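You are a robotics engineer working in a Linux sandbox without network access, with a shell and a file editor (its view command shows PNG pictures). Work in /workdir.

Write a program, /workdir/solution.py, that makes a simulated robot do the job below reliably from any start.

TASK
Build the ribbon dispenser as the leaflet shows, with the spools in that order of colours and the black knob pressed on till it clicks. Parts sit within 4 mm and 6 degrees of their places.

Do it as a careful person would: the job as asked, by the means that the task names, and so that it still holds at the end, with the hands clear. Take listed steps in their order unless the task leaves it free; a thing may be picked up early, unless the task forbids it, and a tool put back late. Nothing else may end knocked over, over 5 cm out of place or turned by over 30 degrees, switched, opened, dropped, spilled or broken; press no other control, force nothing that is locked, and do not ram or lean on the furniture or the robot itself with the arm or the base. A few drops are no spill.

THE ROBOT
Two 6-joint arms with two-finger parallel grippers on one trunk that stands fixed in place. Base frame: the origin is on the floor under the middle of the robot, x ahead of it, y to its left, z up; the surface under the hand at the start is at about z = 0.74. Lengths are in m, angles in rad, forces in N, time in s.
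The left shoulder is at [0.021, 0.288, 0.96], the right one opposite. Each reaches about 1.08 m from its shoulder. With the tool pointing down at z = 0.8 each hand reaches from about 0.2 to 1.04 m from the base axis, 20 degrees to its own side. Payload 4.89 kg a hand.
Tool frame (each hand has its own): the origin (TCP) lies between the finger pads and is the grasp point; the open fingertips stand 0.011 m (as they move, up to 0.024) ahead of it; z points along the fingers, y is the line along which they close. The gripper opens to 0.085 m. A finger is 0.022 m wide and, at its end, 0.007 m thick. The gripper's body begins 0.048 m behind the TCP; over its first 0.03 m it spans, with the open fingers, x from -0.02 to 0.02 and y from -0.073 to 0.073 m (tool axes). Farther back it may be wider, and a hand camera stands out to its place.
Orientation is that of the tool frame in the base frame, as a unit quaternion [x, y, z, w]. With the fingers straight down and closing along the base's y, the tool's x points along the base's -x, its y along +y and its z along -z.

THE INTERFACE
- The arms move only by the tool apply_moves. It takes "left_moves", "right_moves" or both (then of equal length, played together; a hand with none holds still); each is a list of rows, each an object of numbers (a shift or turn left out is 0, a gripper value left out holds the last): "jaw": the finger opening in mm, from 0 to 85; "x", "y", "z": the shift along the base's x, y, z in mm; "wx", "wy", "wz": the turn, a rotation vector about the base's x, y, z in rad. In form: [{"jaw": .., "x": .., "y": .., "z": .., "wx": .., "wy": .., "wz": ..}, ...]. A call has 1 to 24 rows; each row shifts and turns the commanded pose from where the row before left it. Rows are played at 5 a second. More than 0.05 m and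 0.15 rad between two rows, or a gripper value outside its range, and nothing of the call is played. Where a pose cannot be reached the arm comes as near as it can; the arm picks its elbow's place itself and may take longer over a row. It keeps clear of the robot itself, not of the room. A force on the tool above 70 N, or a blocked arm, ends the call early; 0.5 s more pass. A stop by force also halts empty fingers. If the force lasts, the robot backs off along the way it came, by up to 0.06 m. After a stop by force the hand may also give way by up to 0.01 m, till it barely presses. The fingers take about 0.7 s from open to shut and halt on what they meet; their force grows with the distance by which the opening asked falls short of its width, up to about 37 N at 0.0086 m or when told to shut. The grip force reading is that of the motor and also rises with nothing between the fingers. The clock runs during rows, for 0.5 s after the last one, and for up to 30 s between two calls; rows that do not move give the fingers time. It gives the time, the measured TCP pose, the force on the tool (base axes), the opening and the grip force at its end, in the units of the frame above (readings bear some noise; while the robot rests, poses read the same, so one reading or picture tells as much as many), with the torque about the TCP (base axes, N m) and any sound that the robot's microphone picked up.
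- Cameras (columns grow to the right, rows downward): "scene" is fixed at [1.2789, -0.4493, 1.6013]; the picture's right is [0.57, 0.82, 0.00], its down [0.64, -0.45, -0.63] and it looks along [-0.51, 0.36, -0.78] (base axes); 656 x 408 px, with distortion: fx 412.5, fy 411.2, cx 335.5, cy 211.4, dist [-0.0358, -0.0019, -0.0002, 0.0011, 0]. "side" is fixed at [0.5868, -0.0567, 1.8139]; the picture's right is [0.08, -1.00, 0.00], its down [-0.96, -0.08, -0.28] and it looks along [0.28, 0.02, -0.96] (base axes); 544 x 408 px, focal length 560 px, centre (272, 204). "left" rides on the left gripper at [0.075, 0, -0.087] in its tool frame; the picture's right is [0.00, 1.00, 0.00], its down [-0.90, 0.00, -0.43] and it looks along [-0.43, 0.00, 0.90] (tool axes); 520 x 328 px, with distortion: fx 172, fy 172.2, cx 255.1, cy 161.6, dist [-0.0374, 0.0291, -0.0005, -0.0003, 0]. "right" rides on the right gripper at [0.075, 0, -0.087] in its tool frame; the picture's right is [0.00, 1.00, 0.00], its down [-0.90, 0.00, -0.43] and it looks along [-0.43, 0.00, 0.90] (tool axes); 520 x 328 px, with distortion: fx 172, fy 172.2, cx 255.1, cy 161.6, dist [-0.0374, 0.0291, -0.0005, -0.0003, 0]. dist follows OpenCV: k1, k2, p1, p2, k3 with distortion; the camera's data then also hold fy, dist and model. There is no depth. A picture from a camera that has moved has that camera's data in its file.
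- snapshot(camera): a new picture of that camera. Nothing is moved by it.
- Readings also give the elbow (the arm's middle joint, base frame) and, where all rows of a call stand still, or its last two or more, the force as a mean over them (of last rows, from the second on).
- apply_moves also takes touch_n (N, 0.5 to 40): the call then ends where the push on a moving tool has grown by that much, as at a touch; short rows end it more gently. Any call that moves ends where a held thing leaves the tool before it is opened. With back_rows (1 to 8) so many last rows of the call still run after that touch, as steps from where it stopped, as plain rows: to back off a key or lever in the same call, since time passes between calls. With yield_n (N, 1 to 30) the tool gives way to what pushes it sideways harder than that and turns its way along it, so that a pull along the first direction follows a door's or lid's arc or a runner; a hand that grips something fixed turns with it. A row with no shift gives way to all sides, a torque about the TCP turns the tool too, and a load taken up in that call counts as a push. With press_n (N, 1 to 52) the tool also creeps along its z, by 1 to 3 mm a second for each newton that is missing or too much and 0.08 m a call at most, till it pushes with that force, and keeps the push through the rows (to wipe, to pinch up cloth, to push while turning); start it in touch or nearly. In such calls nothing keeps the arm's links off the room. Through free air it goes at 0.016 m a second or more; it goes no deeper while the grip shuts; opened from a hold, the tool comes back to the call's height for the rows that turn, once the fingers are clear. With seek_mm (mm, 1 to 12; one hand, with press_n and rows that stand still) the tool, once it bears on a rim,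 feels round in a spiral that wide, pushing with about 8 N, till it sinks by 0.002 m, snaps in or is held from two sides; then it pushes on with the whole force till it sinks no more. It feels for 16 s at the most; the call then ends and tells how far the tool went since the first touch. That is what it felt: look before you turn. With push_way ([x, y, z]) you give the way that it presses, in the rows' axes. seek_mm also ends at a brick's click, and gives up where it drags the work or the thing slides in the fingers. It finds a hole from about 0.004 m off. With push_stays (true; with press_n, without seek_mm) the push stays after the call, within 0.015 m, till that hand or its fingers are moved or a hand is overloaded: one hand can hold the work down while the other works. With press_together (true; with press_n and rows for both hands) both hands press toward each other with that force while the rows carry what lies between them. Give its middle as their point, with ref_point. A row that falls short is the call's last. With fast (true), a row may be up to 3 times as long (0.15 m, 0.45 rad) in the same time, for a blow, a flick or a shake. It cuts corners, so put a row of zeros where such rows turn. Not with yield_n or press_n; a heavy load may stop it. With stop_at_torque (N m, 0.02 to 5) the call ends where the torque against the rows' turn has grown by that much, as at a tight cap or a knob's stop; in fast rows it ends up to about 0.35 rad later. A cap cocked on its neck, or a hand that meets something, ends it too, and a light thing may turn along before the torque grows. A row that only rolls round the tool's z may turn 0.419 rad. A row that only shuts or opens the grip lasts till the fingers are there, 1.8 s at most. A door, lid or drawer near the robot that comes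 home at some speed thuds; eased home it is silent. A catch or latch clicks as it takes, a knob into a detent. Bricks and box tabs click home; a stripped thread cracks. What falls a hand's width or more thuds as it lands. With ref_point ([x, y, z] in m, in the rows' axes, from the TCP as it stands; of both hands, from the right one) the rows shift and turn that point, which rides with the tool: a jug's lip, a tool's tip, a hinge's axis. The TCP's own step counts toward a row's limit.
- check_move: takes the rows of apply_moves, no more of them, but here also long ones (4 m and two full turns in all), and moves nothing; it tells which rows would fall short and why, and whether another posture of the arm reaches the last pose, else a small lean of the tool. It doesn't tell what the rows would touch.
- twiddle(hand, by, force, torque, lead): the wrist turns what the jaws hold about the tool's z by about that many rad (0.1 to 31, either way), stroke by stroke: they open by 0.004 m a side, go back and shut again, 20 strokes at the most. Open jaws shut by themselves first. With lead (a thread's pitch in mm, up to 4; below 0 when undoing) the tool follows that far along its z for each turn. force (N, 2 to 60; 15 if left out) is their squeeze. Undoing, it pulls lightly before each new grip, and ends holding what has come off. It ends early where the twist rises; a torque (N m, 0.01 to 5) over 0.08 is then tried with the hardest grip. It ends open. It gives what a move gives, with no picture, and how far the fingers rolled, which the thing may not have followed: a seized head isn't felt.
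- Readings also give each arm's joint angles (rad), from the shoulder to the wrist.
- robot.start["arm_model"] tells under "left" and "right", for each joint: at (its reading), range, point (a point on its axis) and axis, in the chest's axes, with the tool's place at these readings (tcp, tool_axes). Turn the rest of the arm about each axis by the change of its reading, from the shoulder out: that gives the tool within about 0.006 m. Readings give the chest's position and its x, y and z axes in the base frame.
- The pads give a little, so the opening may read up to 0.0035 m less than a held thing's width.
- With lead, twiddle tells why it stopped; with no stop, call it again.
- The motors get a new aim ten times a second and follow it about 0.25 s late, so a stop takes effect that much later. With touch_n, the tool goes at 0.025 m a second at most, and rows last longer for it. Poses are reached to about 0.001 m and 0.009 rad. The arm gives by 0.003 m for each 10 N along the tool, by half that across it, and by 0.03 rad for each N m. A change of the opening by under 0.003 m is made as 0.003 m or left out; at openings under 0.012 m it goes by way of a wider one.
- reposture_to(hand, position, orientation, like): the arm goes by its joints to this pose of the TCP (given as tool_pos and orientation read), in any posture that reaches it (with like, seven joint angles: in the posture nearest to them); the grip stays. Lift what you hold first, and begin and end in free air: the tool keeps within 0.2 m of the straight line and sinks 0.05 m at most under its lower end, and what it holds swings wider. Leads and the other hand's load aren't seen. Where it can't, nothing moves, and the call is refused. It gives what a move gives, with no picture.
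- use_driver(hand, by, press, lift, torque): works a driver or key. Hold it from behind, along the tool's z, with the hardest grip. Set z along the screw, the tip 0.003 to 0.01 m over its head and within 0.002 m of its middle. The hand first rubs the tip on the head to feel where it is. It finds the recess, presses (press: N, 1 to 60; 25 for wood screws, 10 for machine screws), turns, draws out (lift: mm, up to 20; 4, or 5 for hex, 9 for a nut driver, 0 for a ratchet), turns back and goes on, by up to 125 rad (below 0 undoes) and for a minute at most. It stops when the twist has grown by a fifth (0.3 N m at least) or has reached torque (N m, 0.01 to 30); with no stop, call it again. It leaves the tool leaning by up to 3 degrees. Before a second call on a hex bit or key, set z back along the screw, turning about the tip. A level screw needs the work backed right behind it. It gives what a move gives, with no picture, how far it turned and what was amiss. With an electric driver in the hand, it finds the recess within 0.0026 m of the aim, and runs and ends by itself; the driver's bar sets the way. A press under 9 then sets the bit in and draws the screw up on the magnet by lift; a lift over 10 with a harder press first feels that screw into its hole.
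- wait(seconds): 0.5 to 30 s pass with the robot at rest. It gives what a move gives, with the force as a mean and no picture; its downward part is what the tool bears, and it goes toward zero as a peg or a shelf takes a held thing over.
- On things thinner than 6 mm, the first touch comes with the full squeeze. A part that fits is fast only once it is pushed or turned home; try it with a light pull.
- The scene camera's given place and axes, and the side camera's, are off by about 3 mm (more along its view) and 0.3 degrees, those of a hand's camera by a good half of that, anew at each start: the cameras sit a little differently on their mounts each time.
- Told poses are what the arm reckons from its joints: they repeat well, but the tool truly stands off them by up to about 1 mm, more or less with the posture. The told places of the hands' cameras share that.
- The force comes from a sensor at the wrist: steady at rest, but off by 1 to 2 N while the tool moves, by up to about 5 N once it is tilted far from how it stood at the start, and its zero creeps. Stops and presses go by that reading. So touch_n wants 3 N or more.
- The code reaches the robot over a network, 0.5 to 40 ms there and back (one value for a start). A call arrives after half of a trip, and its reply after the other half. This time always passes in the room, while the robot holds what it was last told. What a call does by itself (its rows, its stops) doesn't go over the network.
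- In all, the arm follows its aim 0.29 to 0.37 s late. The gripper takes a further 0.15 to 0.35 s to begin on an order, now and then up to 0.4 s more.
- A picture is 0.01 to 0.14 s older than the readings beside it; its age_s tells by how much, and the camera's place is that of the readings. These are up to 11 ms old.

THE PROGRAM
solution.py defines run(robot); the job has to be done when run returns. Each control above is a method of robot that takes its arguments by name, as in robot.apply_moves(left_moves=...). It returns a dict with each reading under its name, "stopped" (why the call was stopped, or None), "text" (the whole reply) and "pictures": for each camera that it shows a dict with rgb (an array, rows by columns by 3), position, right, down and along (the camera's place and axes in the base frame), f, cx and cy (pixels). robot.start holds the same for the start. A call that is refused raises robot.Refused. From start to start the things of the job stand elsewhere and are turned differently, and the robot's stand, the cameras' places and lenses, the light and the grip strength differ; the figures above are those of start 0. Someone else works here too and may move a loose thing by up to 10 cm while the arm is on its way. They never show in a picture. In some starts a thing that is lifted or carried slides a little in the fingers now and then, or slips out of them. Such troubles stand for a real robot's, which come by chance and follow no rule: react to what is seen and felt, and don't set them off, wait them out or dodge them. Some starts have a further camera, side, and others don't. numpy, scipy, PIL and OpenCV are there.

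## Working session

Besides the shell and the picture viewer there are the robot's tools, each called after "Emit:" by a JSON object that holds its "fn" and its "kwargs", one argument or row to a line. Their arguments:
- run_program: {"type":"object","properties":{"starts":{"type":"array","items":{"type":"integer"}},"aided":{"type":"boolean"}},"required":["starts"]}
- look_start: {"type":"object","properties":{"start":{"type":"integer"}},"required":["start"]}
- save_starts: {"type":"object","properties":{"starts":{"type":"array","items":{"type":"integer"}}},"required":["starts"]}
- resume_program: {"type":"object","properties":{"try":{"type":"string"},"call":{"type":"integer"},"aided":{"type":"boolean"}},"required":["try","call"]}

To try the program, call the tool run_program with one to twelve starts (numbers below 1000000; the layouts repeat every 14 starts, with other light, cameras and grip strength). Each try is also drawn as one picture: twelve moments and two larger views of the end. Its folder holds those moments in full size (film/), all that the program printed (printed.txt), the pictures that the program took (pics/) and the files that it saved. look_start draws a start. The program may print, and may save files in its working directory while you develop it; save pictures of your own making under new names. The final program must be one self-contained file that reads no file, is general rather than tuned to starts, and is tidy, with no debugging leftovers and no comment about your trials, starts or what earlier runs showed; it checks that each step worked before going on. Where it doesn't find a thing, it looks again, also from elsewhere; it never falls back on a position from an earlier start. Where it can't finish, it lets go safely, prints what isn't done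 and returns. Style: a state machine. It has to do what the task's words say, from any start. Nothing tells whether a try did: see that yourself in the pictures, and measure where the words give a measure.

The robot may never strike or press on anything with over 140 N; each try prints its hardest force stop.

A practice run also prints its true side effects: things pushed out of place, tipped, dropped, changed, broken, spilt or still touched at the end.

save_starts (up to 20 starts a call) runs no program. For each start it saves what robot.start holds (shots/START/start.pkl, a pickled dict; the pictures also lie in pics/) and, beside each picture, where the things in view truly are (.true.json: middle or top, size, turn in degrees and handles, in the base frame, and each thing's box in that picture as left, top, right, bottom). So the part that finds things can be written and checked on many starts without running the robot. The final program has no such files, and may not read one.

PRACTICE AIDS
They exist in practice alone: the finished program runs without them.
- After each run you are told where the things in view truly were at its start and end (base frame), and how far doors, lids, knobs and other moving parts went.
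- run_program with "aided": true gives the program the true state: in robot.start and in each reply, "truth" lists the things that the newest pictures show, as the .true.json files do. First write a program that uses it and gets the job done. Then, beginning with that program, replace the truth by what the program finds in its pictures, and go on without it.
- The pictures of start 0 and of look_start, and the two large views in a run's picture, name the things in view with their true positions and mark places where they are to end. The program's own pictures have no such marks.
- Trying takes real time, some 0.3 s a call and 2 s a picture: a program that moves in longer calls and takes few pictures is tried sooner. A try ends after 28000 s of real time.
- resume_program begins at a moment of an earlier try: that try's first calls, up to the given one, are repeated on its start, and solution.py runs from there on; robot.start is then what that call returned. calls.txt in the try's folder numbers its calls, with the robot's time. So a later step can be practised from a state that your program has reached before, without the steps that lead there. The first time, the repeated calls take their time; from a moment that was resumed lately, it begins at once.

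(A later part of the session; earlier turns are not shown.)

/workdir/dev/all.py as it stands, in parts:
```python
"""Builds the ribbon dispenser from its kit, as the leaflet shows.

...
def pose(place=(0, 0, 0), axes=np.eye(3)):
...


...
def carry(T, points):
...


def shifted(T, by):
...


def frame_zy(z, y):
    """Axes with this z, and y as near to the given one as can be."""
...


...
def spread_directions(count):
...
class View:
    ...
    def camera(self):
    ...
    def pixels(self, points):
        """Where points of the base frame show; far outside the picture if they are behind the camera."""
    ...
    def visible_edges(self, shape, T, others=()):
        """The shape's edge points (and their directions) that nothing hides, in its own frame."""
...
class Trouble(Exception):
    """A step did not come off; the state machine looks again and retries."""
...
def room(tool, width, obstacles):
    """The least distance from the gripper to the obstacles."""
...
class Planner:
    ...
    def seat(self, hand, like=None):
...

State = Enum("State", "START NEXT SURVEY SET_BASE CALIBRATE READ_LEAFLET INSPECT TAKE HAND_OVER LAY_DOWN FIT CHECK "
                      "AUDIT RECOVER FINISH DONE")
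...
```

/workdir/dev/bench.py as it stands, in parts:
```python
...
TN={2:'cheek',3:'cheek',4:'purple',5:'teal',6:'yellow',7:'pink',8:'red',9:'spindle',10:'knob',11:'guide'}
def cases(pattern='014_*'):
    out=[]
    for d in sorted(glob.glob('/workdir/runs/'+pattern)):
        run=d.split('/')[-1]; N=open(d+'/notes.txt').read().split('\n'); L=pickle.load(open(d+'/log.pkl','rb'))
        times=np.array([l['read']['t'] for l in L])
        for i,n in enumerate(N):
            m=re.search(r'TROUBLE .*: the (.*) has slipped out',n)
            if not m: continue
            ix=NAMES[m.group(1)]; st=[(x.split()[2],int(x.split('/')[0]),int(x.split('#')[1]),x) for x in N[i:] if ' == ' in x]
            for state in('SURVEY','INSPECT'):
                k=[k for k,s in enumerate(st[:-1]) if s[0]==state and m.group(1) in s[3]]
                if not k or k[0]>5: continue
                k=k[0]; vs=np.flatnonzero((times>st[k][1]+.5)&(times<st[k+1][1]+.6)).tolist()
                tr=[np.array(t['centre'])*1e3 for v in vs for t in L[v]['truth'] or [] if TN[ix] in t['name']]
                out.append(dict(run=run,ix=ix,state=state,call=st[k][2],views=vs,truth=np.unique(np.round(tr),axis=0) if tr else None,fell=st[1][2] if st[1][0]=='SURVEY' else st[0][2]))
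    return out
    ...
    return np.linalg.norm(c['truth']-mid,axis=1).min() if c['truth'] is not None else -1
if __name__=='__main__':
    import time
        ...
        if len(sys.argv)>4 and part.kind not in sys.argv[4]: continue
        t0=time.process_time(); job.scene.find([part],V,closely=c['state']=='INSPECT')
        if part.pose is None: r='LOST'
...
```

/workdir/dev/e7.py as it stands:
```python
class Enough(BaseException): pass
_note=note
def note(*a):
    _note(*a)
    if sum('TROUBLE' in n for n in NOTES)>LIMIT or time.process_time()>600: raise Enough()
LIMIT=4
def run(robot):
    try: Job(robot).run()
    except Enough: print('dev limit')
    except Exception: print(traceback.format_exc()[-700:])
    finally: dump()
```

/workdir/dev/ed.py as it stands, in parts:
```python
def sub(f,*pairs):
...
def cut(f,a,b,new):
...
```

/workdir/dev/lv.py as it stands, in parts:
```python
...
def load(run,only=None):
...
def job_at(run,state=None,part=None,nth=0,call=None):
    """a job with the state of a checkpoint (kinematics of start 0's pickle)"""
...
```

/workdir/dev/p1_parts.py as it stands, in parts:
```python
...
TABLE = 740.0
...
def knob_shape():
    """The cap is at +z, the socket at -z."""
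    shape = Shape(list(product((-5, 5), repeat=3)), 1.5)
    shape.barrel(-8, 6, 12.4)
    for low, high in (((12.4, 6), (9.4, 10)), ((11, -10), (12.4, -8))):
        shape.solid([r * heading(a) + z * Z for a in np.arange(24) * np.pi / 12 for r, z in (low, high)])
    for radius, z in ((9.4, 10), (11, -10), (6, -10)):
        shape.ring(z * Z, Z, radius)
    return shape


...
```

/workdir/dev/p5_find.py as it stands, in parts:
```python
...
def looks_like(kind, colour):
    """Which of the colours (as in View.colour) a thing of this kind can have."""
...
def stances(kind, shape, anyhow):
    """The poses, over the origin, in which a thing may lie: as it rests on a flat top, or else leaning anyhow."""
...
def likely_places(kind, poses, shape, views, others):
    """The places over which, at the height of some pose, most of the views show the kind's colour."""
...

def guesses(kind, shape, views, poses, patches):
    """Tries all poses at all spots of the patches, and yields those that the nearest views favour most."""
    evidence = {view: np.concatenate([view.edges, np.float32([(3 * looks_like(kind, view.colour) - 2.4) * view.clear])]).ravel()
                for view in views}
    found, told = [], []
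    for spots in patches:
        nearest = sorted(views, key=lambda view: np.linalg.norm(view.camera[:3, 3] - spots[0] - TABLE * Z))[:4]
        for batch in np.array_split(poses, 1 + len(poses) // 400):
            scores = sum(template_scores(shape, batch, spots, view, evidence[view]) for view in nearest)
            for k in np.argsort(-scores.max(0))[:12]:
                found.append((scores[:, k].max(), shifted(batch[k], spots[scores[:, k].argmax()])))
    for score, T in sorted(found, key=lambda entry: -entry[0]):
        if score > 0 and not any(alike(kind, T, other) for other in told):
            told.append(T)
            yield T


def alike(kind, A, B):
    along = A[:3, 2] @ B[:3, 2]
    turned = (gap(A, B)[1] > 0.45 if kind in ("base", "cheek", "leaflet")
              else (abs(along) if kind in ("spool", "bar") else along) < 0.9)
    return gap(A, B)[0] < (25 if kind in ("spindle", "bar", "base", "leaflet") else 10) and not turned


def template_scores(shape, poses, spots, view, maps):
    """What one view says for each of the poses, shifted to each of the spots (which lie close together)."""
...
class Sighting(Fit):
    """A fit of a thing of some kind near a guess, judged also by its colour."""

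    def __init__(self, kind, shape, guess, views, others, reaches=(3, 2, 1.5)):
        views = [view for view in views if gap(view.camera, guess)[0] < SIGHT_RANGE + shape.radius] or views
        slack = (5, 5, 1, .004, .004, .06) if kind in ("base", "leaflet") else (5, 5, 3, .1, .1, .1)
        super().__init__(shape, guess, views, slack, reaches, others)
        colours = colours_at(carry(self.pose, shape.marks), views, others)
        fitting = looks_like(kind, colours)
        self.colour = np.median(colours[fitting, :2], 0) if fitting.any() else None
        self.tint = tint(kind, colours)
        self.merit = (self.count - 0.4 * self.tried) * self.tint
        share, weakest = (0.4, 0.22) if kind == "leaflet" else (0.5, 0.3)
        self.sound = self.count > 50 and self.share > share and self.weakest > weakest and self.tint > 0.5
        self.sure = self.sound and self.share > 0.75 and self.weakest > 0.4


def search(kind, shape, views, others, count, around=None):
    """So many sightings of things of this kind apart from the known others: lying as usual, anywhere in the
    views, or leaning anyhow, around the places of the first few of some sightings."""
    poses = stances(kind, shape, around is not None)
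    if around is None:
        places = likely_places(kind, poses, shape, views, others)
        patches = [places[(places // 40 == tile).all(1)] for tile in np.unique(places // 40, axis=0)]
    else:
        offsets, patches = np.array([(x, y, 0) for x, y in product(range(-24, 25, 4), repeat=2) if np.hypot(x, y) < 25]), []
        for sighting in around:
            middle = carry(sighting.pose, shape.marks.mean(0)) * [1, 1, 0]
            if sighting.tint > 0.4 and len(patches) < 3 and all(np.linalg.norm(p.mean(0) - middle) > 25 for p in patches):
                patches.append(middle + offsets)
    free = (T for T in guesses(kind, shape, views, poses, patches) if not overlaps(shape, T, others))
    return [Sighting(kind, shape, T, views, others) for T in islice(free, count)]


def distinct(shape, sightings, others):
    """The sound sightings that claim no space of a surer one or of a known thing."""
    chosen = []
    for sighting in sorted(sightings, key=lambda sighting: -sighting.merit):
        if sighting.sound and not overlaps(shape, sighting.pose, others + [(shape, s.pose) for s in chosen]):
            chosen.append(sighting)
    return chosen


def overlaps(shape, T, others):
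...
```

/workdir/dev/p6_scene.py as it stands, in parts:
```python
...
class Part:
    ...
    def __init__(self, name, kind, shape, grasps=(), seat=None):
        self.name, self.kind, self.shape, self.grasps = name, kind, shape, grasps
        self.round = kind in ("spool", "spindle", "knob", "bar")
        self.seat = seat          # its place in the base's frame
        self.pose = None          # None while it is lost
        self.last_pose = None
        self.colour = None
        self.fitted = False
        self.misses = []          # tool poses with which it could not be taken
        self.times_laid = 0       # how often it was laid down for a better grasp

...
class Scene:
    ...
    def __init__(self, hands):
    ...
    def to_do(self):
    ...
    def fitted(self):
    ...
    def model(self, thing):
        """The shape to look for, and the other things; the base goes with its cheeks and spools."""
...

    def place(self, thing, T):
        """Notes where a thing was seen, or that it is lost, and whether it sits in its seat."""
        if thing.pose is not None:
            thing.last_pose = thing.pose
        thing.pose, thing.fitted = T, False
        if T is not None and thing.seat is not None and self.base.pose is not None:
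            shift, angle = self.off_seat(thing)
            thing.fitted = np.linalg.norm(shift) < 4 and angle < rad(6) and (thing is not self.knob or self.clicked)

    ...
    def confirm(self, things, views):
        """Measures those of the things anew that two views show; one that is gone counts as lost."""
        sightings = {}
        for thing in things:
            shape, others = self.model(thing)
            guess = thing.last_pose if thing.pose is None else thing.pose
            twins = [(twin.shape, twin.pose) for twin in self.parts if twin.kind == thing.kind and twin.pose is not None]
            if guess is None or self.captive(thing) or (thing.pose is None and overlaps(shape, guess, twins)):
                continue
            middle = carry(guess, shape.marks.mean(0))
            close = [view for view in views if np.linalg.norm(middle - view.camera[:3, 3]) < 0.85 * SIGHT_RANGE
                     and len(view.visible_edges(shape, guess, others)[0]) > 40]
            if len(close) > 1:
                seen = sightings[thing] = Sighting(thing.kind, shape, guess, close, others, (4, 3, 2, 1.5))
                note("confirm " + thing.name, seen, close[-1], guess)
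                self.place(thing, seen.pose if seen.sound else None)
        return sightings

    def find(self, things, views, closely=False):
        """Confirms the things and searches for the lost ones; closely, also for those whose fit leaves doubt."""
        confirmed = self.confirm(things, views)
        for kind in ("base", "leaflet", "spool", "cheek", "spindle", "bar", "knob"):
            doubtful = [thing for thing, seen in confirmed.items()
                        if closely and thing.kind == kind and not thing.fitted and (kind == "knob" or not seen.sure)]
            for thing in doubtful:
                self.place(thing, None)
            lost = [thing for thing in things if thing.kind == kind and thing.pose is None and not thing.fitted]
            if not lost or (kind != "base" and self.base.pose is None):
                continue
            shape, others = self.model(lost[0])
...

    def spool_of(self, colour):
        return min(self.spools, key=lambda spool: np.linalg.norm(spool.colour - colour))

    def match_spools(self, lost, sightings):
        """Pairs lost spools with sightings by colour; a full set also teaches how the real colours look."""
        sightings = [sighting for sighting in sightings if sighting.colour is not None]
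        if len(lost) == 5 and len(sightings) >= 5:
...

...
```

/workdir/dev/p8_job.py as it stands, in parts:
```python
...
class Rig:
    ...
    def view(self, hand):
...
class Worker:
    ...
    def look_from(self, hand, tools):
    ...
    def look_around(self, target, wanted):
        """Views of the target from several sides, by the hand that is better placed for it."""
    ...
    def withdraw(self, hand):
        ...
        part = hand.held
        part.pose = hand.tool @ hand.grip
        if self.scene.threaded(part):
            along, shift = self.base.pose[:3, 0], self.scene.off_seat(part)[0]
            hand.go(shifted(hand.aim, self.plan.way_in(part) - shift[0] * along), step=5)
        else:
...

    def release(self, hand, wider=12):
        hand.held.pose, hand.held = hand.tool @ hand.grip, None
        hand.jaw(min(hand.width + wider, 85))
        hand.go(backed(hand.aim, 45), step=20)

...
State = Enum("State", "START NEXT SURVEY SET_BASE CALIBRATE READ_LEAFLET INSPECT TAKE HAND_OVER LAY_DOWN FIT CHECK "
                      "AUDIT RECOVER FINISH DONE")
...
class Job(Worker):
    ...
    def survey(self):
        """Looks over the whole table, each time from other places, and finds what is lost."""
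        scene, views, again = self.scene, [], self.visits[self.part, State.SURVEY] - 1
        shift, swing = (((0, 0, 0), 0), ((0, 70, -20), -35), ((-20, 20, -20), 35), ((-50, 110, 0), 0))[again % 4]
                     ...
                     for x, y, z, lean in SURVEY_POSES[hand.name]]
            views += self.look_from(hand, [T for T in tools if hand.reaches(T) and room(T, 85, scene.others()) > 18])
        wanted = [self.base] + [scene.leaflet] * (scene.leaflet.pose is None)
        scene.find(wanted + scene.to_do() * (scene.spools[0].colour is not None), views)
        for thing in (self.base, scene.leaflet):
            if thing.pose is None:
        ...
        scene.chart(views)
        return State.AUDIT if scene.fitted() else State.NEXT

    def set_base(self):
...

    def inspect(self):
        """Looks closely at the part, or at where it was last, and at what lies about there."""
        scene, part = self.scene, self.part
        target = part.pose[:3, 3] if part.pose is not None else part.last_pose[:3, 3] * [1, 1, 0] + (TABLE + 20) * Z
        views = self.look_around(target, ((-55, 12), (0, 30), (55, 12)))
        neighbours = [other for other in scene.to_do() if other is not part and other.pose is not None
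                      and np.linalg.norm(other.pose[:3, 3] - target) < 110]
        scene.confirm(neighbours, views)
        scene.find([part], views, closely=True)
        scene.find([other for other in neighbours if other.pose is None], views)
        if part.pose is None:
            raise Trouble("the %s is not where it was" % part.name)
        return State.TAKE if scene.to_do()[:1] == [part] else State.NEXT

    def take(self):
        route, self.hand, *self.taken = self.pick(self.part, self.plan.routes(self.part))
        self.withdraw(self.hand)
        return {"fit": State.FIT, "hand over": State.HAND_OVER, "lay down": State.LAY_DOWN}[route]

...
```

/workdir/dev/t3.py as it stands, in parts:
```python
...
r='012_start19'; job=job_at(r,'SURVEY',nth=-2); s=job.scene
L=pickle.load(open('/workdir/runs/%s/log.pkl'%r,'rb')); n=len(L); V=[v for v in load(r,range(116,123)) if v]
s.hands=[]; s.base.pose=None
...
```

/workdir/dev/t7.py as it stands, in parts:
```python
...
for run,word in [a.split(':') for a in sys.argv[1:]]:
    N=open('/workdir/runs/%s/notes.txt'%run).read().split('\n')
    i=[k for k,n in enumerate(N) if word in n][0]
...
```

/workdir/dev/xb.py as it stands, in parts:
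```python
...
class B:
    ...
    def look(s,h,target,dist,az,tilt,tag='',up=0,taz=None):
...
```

View /workdir/v/a.png

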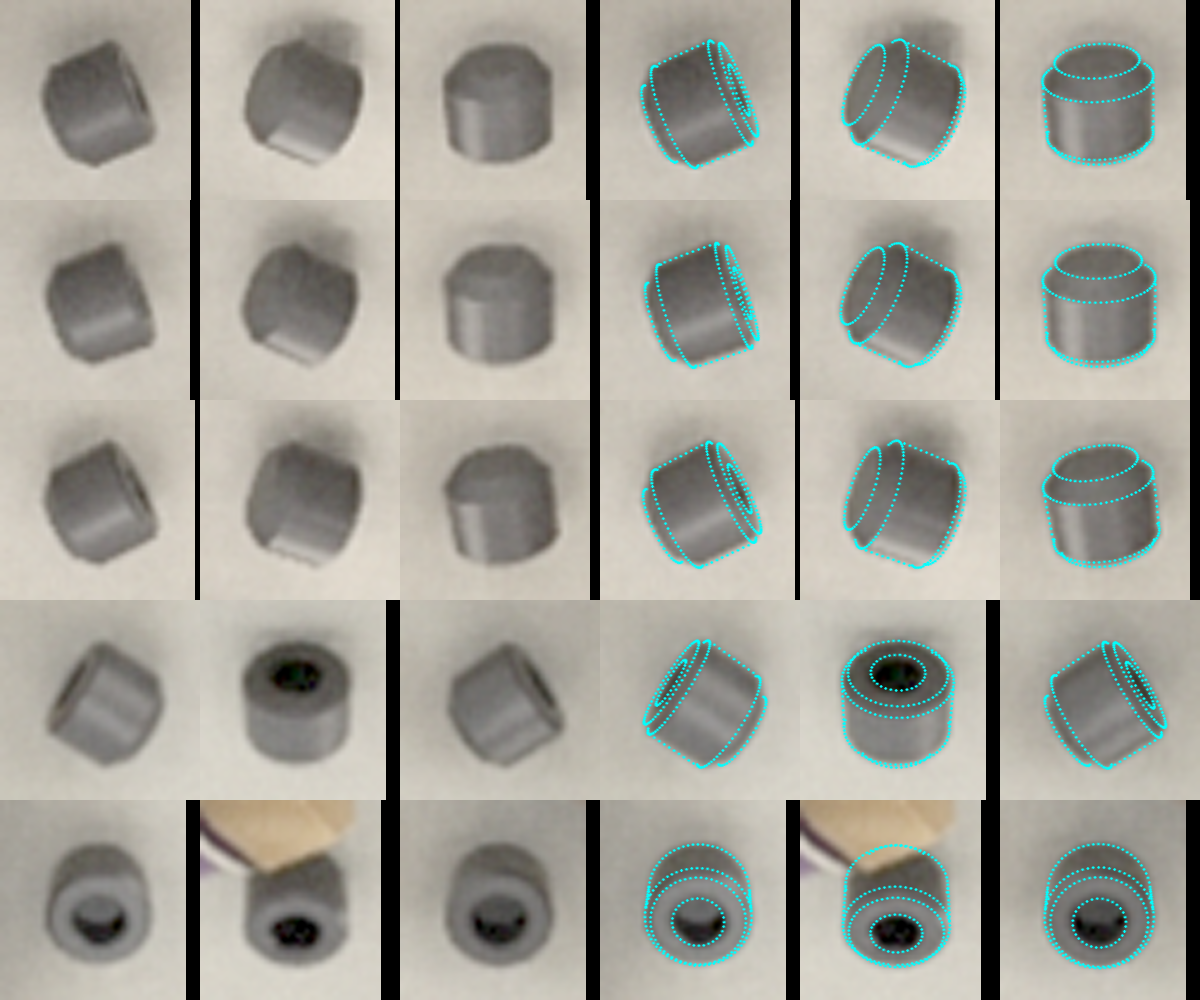

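```bash
cd /workdir/dev; cp -r . /tmp/dev_bak1; ./py - <<'E'
from ed import *
sub('p1_parts.py',("for radius, z in ((9.4, 10), (11, -10), (6, -10)):","for radius, z in ((9.4, 10), (11, -10), (6.1, -10), (5.9, -10)):"))
cut('p5_find.py','def guesses(','def alike(','''def evidence(kind, view, others):
    """The view's edge maps, less the edges of known things, and a map of the kind's colour, in one flat array."""
    known = np.zeros(view.rgb.shape[:2], np.uint8)
    for shape, T in others:
        column, row = view.pixels(carry(T, view.visible_edges(shape, T)[0])).round().astype(int).T
        known[row, column] = 1
    known = cv2.dilate(known, cv2.getStructuringElement(cv2.MORPH_ELLIPSE, (5, 5)))
    colour = (3 * looks_like(kind, view.colour) - 2.4) * view.clear
    return np.float32([*np.where(known, np.minimum(view.edges, 0), view.edges), colour]).ravel()


def guesses(kind, shape, views, others, poses, places):
    """Tries all poses at all places, and yields those in free space that the nearest views favour most."""
    maps, found, told = {view: evidence(kind, view, others) for view in views}, [], []
    for tile in np.unique(places // 40, axis=0):
        spots = places[(places // 40 == tile).all(1)]
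        nearest = sorted(views, key=lambda view: np.linalg.norm(view.camera[:3, 3] - spots[0] - TABLE * Z))[:4]
        for batch in np.array_split(poses, 1 + len(poses) // 400):
            scores = sum(template_scores(shape, batch, spots, view, maps[view]) for view in nearest)
            for k in np.argsort(-scores.max(0))[:12]:
                found.append((scores[:, k].max(), shifted(batch[k], spots[scores[:, k].argmax()])))
    for score, T in sorted(found, key=lambda entry: -entry[0]):
        if score > 0 and not any(alike(kind, T, other) for other in told) and not overlaps(shape, T, others):
            told.append(T)
            yield T


''')
cut('p5_find.py','def search(','def distinct(','''def search(kind, shape, views, others, count, around=None, radius=25):
    """So many sightings of things of this kind apart from the known others: lying as usual, anywhere in the
    views, or leaning anyhow, within the radius around some points."""
    poses = stances(kind, shape, around is not None)
    places = likely_places(kind, poses, shape, views, others)
    if around is not None:
        places = places[(np.linalg.norm(places[:, None, :2] - np.reshape(around, (-1, 3))[:, :2], axis=2) < radius).any(1)]
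    reaches = (3, 2, 1.5) if around is None else (5, 3, 2, 1.5)
    return [Sighting(kind, shape, T, views, others, reaches)
            for T in islice(guesses(kind, shape, views, others, poses, places), count)]


def turned_about(kind, shape, place, views, others):
    """Sightings of a small round thing at this place, with its axis pointing every way."""
    return [Sighting(kind, shape, pose(place, frame_zy(axis, Y)), views, others, (4, 3, 2, 1.5))
            for axis in spread_directions(40)]


''')
sub('p5_find.py',("def __init__(self, kind, shape, guess, views, others, reaches=(3, 2, 1.5)):","def __init__(self, kind, shape, guess, views, others, reaches):"),
("        self.sure = self.sound and self.share > 0.75 and self.weakest > 0.4\n","        self.sure = self.sound and self.share > 0.66 and self.weakest > 0.55\n        self.middle = carry(self.pose, shape.marks.mean(0))\n"))
cut('p6_scene.py','    def find(self','    def spool_of','''    def find(self, things, views):
        """Confirms the things, and searches all over the views for the lost ones."""
        self.confirm(things, views)
        for kind in ("base", "leaflet", "spool", "cheek", "spindle", "bar", "knob"):
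            lost = [thing for thing in things if thing.kind == kind and thing.pose is None and not thing.fitted]
            if not lost or (kind != "base" and self.base.pose is None):
                continue
            shape, others = self.model(lost[0])
            sightings = search(kind, shape, views, others, 6 + 4 * len(lost))
            good = distinct(shape, sightings, others)
            if len(good) < len(lost) and kind not in ("base", "leaflet"):
                hints = [seen.middle for seen in sightings if seen not in good and seen.tint > 0.4]
                sightings += search(kind, shape, views, others, 20, hints[:4])
            self.assign(lost, distinct(shape, sightings, others))

    def examine(self, part, views, target):
        """Measures the part in close views of the target; in doubt, searches all round there for it."""
        seen = self.confirm([part], views).get(part)
        if part.fitted or (seen and seen.sure and part is not self.knob):
            return
        self.place(part, None)
        kind, (shape, others) = part.kind, self.model(part)
        sightings = [seen] if seen and seen.sound else []
        sightings += search(kind, shape, views, others, 10)
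        if not any(seen.sure for _, seen in self.pairs([part], distinct(shape, sightings, others))):
            sightings += search(kind, shape, views, others, 40, [target], 120)
        if kind == "knob":
            for seen in distinct(shape, sightings, others)[:1]:
                sightings += turned_about(kind, shape, seen.middle, views, others)
        self.assign([part], [seen for seen in distinct(shape, sightings, others) if seen.sure or kind != "cheek"])

    def assign(self, lost, sightings):
        for thing, seen in self.pairs(lost, sightings):
            note("  found " + thing.name, seen, seen.views[-1])
            self.place(thing, seen.pose, seen.sure)

''')
cut('p6_scene.py','    def match_spools','        sightings = [sighting for','''    def pairs(self, lost, sightings):
        """Pairs lost things with sightings, spools by colour; a full set also teaches how the real colours look."""
        if lost[0].kind != "spool":
            return list(zip(lost, sightings))
''')
sub('p6_scene.py',('''    def place(self, thing, T):
        """Notes where a thing was seen, or that it is lost, and whether it sits in its seat."""
        if thing.pose is not None:
            thing.last_pose = thing.pose
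''','''    def place(self, thing, T, sure=False):
        """Notes where a thing was seen, or that it is lost, and whether it sits in its seat."""
        if sure or thing.fitted:
            thing.last_pose = T if sure else thing.pose
'''),("self.place(thing, seen.pose if seen.sound else None)","self.place(thing, seen.pose if seen.sound else None, seen.sure)"),
("        self.last_pose = None\n","        self.last_pose = None     # where it surely was last\n"))
sub('p5_find.py',("        self.middle = carry","        self.views=views\n        self.middle = carry"))
cut('p8_job.py','    def inspect(self','    def take(self','''    def inspect(self):
        """Looks closely at the part, or at where it was last, and at what lies about there."""
        scene, part = self.scene, self.part
        lost, swing = part.pose is None, (0, 25, -25)[(self.visits[part, State.INSPECT] - 1) // 2 % 3]
        target = part.last_pose[:3, 3] * [1, 1, 0] + (TABLE + 20) * Z if lost else carry(part.pose, part.shape.marks.mean(0))
        views = self.look_around(target, ((swing - 55, 12), (swing, 30), (swing + 55, 12)))
        neighbours = [other for other in scene.to_do() if other is not part and other.pose is not None
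                      and np.linalg.norm(other.pose[:3, 3] - target) < 110]
        scene.confirm(neighbours, views)
        scene.examine(part, views, target)
        scene.find([other for other in neighbours if other.pose is None], views)
        if part.pose is not None:
            return State.TAKE if scene.to_do()[:1] == [part] else State.NEXT
        if part.last_pose is not None and np.linalg.norm((part.last_pose[:3, 3] - target)[:2]) > 60:
            return State.INSPECT
        raise Trouble("the %s is not where it was" % part.name)

''')
sub('p8_job.py',('''                part.pose = hand.tool @ hand.grip
                self.scene.place(part, None)
''','''                part.pose, part.last_pose, part.fitted = None, hand.tool @ hand.grip, False
'''),('''        hand.held.pose, hand.held = hand.tool @ hand.grip, None
''','''        hand.held.pose = hand.held.last_pose = hand.tool @ hand.grip
        hand.held = None
'''),
('''        scene, views, again = self.scene, [], self.visits[self.part, State.SURVEY] - 1''','''        scene, views, again = self.scene, [], self.visits[self.part, State.SURVEY] - 1'''),
('''            views += self.look_from(hand, [T for T in tools if hand.reaches(T) and room(T, 85, scene.others()) > 18])
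        wanted = [self.base] + [scene.leaflet] * (scene.leaflet.pose is None)
        scene.find(wanted + scene.to_do() * (scene.spools[0].colour is not None), views)
''','''            own = self.look_from(hand, [T for T in tools if hand.reaches(T) and room(T, 85, scene.others()) > 18])
            views += own
        if not self.calibrated:
            scene.find([self.base, scene.leaflet], own)
        wanted = [thing for thing in (self.base, scene.leaflet) if thing.pose is None or (self.calibrated and thing is self.base)]
        scene.find(wanted + scene.to_do() * (scene.spools[0].colour is not None), views)
'''),
("        return State.AUDIT if scene.fitted() else State.NEXT\n","        return State.AUDIT if scene.fitted() and self.part.pose is not None else State.NEXT\n"))
s=open('bench.py').read()
s=s.replace("job.scene.find([part],V,closely=c['state']=='INSPECT')","job.scene.examine(part,V,part.last_pose[:3,3]) if c['state']=='INSPECT' else job.scene.find([part],V)")
open('bench.py','w').write(s)
E
./mk.sh e7.py; ./py bench.py '014_*' 0 2 > /tmp/a.txt 2>&1 & ./py bench.py '014_*' 1 2 > /tmp/b.txt 2>&1; wait; cat /tmp/a.txt /tmp/b.txt | sort -n | awk '$(NF-5)>3 || /LOST|cheek|knob|bar|rror/' | paste - -
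```

```text
0 100 left cheek SUR 7 LOST 33s	1 100 left cheek INS 3 err 1 s0.84 w0.76 t1.0 n418 62s
6 101 guide bar SUR 7 err 115 s0.77 w0.30 t0.8 n543 8s	7 101 guide bar INS 3 err 1 s0.69 w0.62 t1.0 n520 49s
8 102 right cheek SUR 7 err 3 s0.64 w0.55 t1.0 n493 34s	9 102 right cheek INS 3 err 2 s0.90 w0.84 t1.0 n534 9s
10 103 right cheek SUR 7 err 94 s0.62 w0.34 t0.9 n221 25s	11 103 right cheek INS 3 err 0 s0.81 w0.74 t1.0 n397 50s
12 104 left cheek SUR 7 err 128 s0.66 w0.43 t1.0 n303 24s	13 104 left cheek INS 3 err 2 s0.85 w0.77 t1.0 n461 39s
22 105 knob SUR 7 err 1 s0.86 w0.86 t1.0 n471 4s	23 105 knob INS 3 err 1 s0.90 w0.86 t1.0 n479 4s
28 106 knob SUR 7 err 2 s0.78 w0.71 t1.0 n991 4s	29 106 knob INS 3 err 2 s0.78 w0.74 t1.0 n551 5s
30 107 left cheek SUR 7 err 2 s0.85 w0.80 t1.0 n533 9s	31 107 left cheek INS 3 err 1 s0.88 w0.83 t1.0 n435 5s
36 108 knob SUR 7 err 2 s0.59 w0.56 t1.0 n819 6s	37 108 knob INS 3 err 1 s0.69 w0.56 t1.0 n457 7s
38 108 guide bar SUR 7 err 2 s0.53 w0.46 t1.0 n388 13s	39 108 guide bar INS 3 err 1 s0.68 w0.65 t1.0 n520 27s
40 109 left cheek SUR 7 err 1 s0.68 w0.40 t1.0 n546 9s	41 109 left cheek INS 3 err 1 s0.82 w0.73 t1.0 n495 3s
44 109 spool 5 SUR 7 LOST 3s	51 111 left cheek SUR 7 err 2 s0.84 w0.75 t1.0 n545 11s
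52 111 left cheek INS 3 err 2 s0.84 w0.80 t1.0 n516 4s	55 111 knob SUR 7 err 2 s0.75 w0.65 t1.0 n793 6s
56 111 knob INS 3 err 2 s0.85 w0.79 t1.0 n453 4s	57 111 knob SUR 7 err 1 s0.63 w0.43 t1.0 n388 6s
58 111 knob INS 3 err 1 s0.65 w0.58 t1.0 n436 7s	
```

```bash
cd /workdir/dev; cat > replay.py <<'E'
"""replays SURVEY / INSPECT states of logged runs with the current code"""
from bench import *
import time
TN.update({0:'dispenser',1:'leaflet'})
def states(run):
    N=open('/workdir/runs/%s/notes.txt'%run).read().split('\n')
    return [(x.split()[2],int(x.split('/')[0]),int(x.split('#')[1]),x) for x in N if ' == ' in x]
def replay(run,k,as_state=None,prep=None):
    st=states(run); L=pickle.load(open('/workdir/runs/%s/log.pkl'%run,'rb')); times=np.array([l['read']['t'] for l in L])
    vs=np.flatnonzero((times>st[k][1]+.5)&(times<st[k+1][1]+.6)).tolist(); V=load(run,vs); V=[V[i] for i in vs]
    job=job_at(run,st[k][0],call=st[k][2],nth=-1); state=as_state or st[k][0]
    job.calibrated=any(s[0]=='READ_LEAFLET' for s in st[:k]); job.visits[job.part,State[state]]=1
    job.look_from=lambda hand,tools:[v for v in V if v.log['cam']==hand.name or state!='SURVEY']
    if prep: prep(job)
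    t0=time.process_time(); before=[t.pose for t in job.scene.things]
    try: nxt=getattr(job,state.lower())().name
    except Trouble as e: nxt='TROUBLE %s'%e
    out=[]
    for ix,t in enumerate(job.scene.things):
        tr=[np.array(x['centre'])*1e3 for v in V for x in v.log['truth'] or [] if TN[ix] in x['name']]
        if t.pose is None:
            if ix<2 or job.scene.spools[0].colour is not None: out.append(t.name+' LOST')
        elif tr and ix!=1 and not t.fitted and t.pose is not before[ix]:
            e=np.linalg.norm(np.array(tr)-carry(t.pose,(0,0,{'cheek':17.2,'base':-4.5}.get(t.kind,0))),axis=1).min()
            if e>(9 if ix==0 else 5): out.append('%s err %.0f'%(t.name,e))
    return job,'%s %s -> %s %s %.0fs'%(run[4:],st[k][3].split('== ')[1],nxt,out,time.process_time()-t0)
if __name__=='__main__':
    runs=sorted(d.split('/')[-1] for p in sys.argv[1].split(',') for d in glob.glob('/workdir/runs/'+p))[int(sys.argv[2])::2]
    for run in runs:
        st=states(run); first=[k for k,s in enumerate(st) if s[0]=='SURVEY'][0]; second=[k for k,s in enumerate(st) if s[0]=='SURVEY' and 'cheek' in s[3]][0]
        for k in(first,second): print(replay(run,k)[1],flush=True)
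E
./py replay.py '013_*,014_*' 0 > /tmp/a.txt 2>&1 & ./py replay.py '013_*,014_*' 1 > /tmp/b.txt 2>&1; wait; cat /tmp/a.txt /tmp/b.txt | sed 's/SURVEY//; s/left cheek #/#/' | paste - -
```

```text
start14  base #1 -> NEXT [] 9s	start14  #53 -> NEXT [] 41s
start17  base #1 -> NEXT [] 4s	start17  #53 -> NEXT [] 33s
start19  base #1 -> NEXT [] 5s	start19  #54 -> NEXT [] 35s
start22  base #1 -> NEXT [] 5s	start22  #54 -> NEXT ['guide bar LOST'] 46s
start26  base #1 -> NEXT [] 8s	start26  #53 -> NEXT [] 26s
start100  base #1 -> NEXT [] 6s	start100  #43 -> NEXT [] 40s
start102  base #1 -> NEXT [] 5s	start102  #75 -> NEXT [] 46s
start104  base #1 -> TROUBLE the base is not to be seen ['base LOST', 'leaflet LOST'] 8s	start104  #70 -> NEXT [] 33s
start106  base #1 -> NEXT [] 5s	start106  #56 -> NEXT [] 30s
start108  base #1 -> NEXT [] 14s	start108  #53 -> NEXT [] 37s
start110  base #1 -> NEXT [] 5s	start110  #54 -> NEXT [] 28s
start16  base #1 -> NEXT [] 9s	start16  #43 -> NEXT ['guide bar LOST'] 59s
start18  base #1 -> NEXT [] 6s	start18  #53 -> NEXT ['guide bar LOST'] 43s
start20  base #1 -> NEXT [] 6s	start20  #53 -> NEXT [] 44s
start25  base #1 -> NEXT [] 7s	start25  #54 -> NEXT [] 33s
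start27  base #1 -> NEXT [] 5s	start27  #53 -> NEXT [] 28s
start101  base #1 -> NEXT [] 4s	start101  #69 -> NEXT [] 28s
start103  base #1 -> NEXT [] 5s	start103  #70 -> NEXT [] 29s
start105  base #1 -> NEXT [] 11s	start105  #54 -> NEXT [] 29s
start107  base #1 -> NEXT [] 7s	start107  #53 -> NEXT [] 34s
start109  base #1 -> NEXT [] 7s	start109  #54 -> NEXT [] 32s
start111  base #1 -> NEXT [] 6s	start111  #53 -> NEXT [] 28s
```

```bash
cd /workdir/dev && ls && wc -l p[0-9]_*.py && cat mk.sh e7.py e9.py dev_hooks.py
```

```text
all.py
base.py
bench.py
dev_hooks.py
e1.py
e2.py
e3.py
e4.py
e5.py
e6.py
e7.py
e8.py
e9.py
ed.py
lv.py
mk.sh
mkck.py
models_dev.py
mont.py
old
p0_geom.py
p1_parts.py
p2_grasps.py
p3_vision.py
p4_hand.py
p5_find.py
p6_scene.py
p7_plan.py
p8_job.py
py
replay.py
sim_plan.py
t1.py
t2.py
t3.py
t4.py
t5.py
t6.py
t7.py
tf.py
vt.py
xb.py
  189 p0_geom.py
  139 p1_parts.py
   70 p2_grasps.py
  175 p3_vision.py
  152 p4_hand.py
  205 p5_find.py
  249 p6_scene.py
  259 p7_plan.py
  459 p8_job.py
 1897 total
#!/bin/bash
cd /workdir/dev; for f in p[0-9]_*.py; do cat $f; echo; echo; done > all.py
cat all.py dev_hooks.py "$@" > ../solution.py
class Enough(BaseException): pass
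_note=note
def note(*a):
    _note(*a)
    if sum('TROUBLE' in n for n in NOTES)>LIMIT or time.process_time()>600: raise Enough()
LIMIT=4
def run(robot):
    try: Job(robot).run()
    except Enough: print('dev limit')
    except Exception: print(traceback.format_exc()[-700:])
    finally: dump()
exec(open('/workdir/dev/e7.py').read().replace('>600','>1100'))
LIMIT=11
_travel=Worker.travel; _play=Hand.play; DROPS={}; RNG=[]
def travel_(s,hand,goal,**k):
    p=hand.held
    if not RNG:
        RNG.append(np.random.default_rng(int(s.rig.robot.start['pictures']['scene']['rgb'].sum())))
        r=RNG[0]; sc=s.scene
        pool=[sc.cheeks[r.integers(2)],sc.spools[r.integers(1,3)],sc.spools[r.integers(3,5)],sc.spindle,sc.knob,sc.bar]
        for i in r.choice(6,3,replace=False): DROPS[pool[i]]=r.integers(2) if pool[i].kind in('spool','knob') else 0
    if p in DROPS:
        DROPS[p]-=1
        if DROPS[p]<0: hand.drop=True; del DROPS[p]
    _travel(s,hand,goal,**k)
def play_(s,rows,**o):
    if getattr(s,'drop',False) and s.held and len(rows)>3:
        s.drop=False; k=int(RNG[0].integers(3,min(len(rows),16))); rows=[dict(r) for r in rows[:k+3]]
        rows[k-1]['jaw']=min(85.,s.width+22); held,s.held=s.held,None
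        _play(s,rows); _play(s,[{'jaw':85.}]); s.held=held; s.slipped=True
        note('DROP',held.name,k,(s.tool@s.grip)[:3,3]); print(NOTES[-1][:70])
        return 'the %s has slipped out'%held.name
    return _play(s,rows,**o)
Worker.travel=travel_; Hand.play=play_

# ---- development hooks
import pickle,time,traceback
np.set_printoptions(precision=1,suppress=True,linewidth=200)
LOG=[]; NOTES=[]; RIG=[]
def extra(reading): return [l for l in reading['text'].split('\n') if not l.startswith(('t:','stops so far','left_','right_','chest','left joints','right joints'))]
def note(*a):
    out=['%.0f/%.0f'%(RIG[0].reading['t'],time.process_time())] if RIG else []
    fit=None
    for x in a:
        if isinstance(x,Fit): fit=x; out.append('s%.2f w%.2f%s n%d at %s'%(x.share,x.weakest,' t%.1f'%x.tint if hasattr(x,'tint') else '',x.count,x.pose[:3,3]))
        elif isinstance(x,View):
            out.append('v%d'%getattr(x,'index',-1))
            if fit is not None and hasattr(x,'index'): LOG[x.index].setdefault('fits',[]).append((a[0],fit.pose,x.camera))
        elif isinstance(x,np.ndarray) and x.shape==(4,4) and fit is not None: out.append('d %s %s'%(fit.pose[:3,3]-x[:3,3],np.degrees(turn_of(fit.pose@inv(x)))))
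        else: out.append(str(x))
    if a[0]=='==': checkpoint(JOB[0],a[1]); out.append('#%d'%CALLS[0])
    NOTES.append(' '.join(out))
    if a[0]=='TROUBLE': print(NOTES[-1][:110])
_view=Rig.view; _init=Rig.__init__
class Tap:
    def __init__(s,robot): s.r=robot; s.start=robot.start; s.Refused=robot.Refused; s.last=None
    def __getattr__(s,k):
        f=getattr(s.r,k)
        def g(**a):
            CALLS[0]+=1; s.last=f(**a)
            if k!='snapshot':
                e=extra(s.last)
                if e and not all('as much as was asked' in l for l in e): note('   !',[l[:200] for l in e])
            return s.last
        return g
def view_(s,hand):
    v=_view(s,hand); v.index=len(LOG); o=s.robot.last
    LOG.append(dict(tag='',cam=hand.name,pic={k:x for k,x in o['pictures'][hand.name].items() if k!='rgb'},read={k:x for k,x in s.reading.items() if k not in('pictures','truth','arm_model')},truth=o.get('truth'),mount=v.mount.copy()))
    with open('rgb.bin','ab') as f: f.write(v.rgb.tobytes())
    return v
def init_(s,robot): _init(s,Tap(robot)); RIG[:]=[s]
Rig.view=view_; Rig.__init__=init_
def dump():
    pickle.dump(LOG,open('log.pkl','wb')); pickle.dump(CK,open('ckpt.pkl','wb')); open('notes.txt','w').write('\n'.join(NOTES)+'\n')
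def from_truth(job,truth):
    ch=[]
    for t in truth:
        c=np.array(t['centre'])*1e3; n=t['name']; R=turn(Z*rad(t.get('yaw',0)))
        if n=='dispenser base': job.base.pose=pose((c[0],c[1],760),R)
        if 'spool' in n and 'board' not in n: [p for p in job.spools if p.name.split()[0]==n.split()[0]][0].pose=pose(c)
        if 'cheek' in n: ch.append(pose(c-19*Z,R))
        if n=='spindle': job.spindle.pose=pose(c,frame_zy(-R[:,1],Z))
        if 'guide' in n: job.bar.pose=pose(c,frame_zy(R[:,1],Z))
        if 'knob' in n: job.knob.pose=pose(c)
    for p,T in zip(job.cheeks,ch): p.pose=T
CK=[]; CALLS=[0]
def checkpoint(job,state):
    s=job.scene; ix=lambda p: None if p is None else s.things.index(p)
    CK.append(pickle.loads(pickle.dumps(dict(call=CALLS[0],state=state,part=ix(job.part),hand=job.hand and job.hand.name,calibrated=job.calibrated,clicked=s.clicked,free=None if s.free is None else s.free.astype(np.float16),
        things=[{k:getattr(t,k) for k in('pose','last_pose','colour','fitted','misses','times_laid')} for t in s.things],
        hands=[dict(mount=h.mount,aim=h.aim,grip=h.grip,wall=h.wall,held=ix(h.held)) for h in job.hands]))))
def restore(job,c):
    s=job.scene
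    job.part=s.things[c['part']]; job.calibrated=c['calibrated']; s.clicked=c['clicked']; s.free=None if c['free'] is None else c['free'].astype(np.float32)
    job.hand={'left':job.left,'right':job.right}.get(c['hand'])
    for t,d in zip(s.things,c['things']): t.__dict__.update(d)
    for h,d in zip(job.hands,c['hands']):
        h.__dict__.update(d); h.held=None if d['held'] is None else s.things[d['held']]
    CALLS[0]=c['call']
    job.start=lambda: State[c['state']]
def resume(job,run,call):
    restore(job,[c for c in pickle.load(open('/workdir/runs/%s/ckpt.pkl'%run,'rb')) if c['call']==call][-1])
_jinit=Job.__init__; JOB=[]
def jinit(s,robot): _jinit(s,robot); JOB[:]=[s]
Job.__init__=jinit
```

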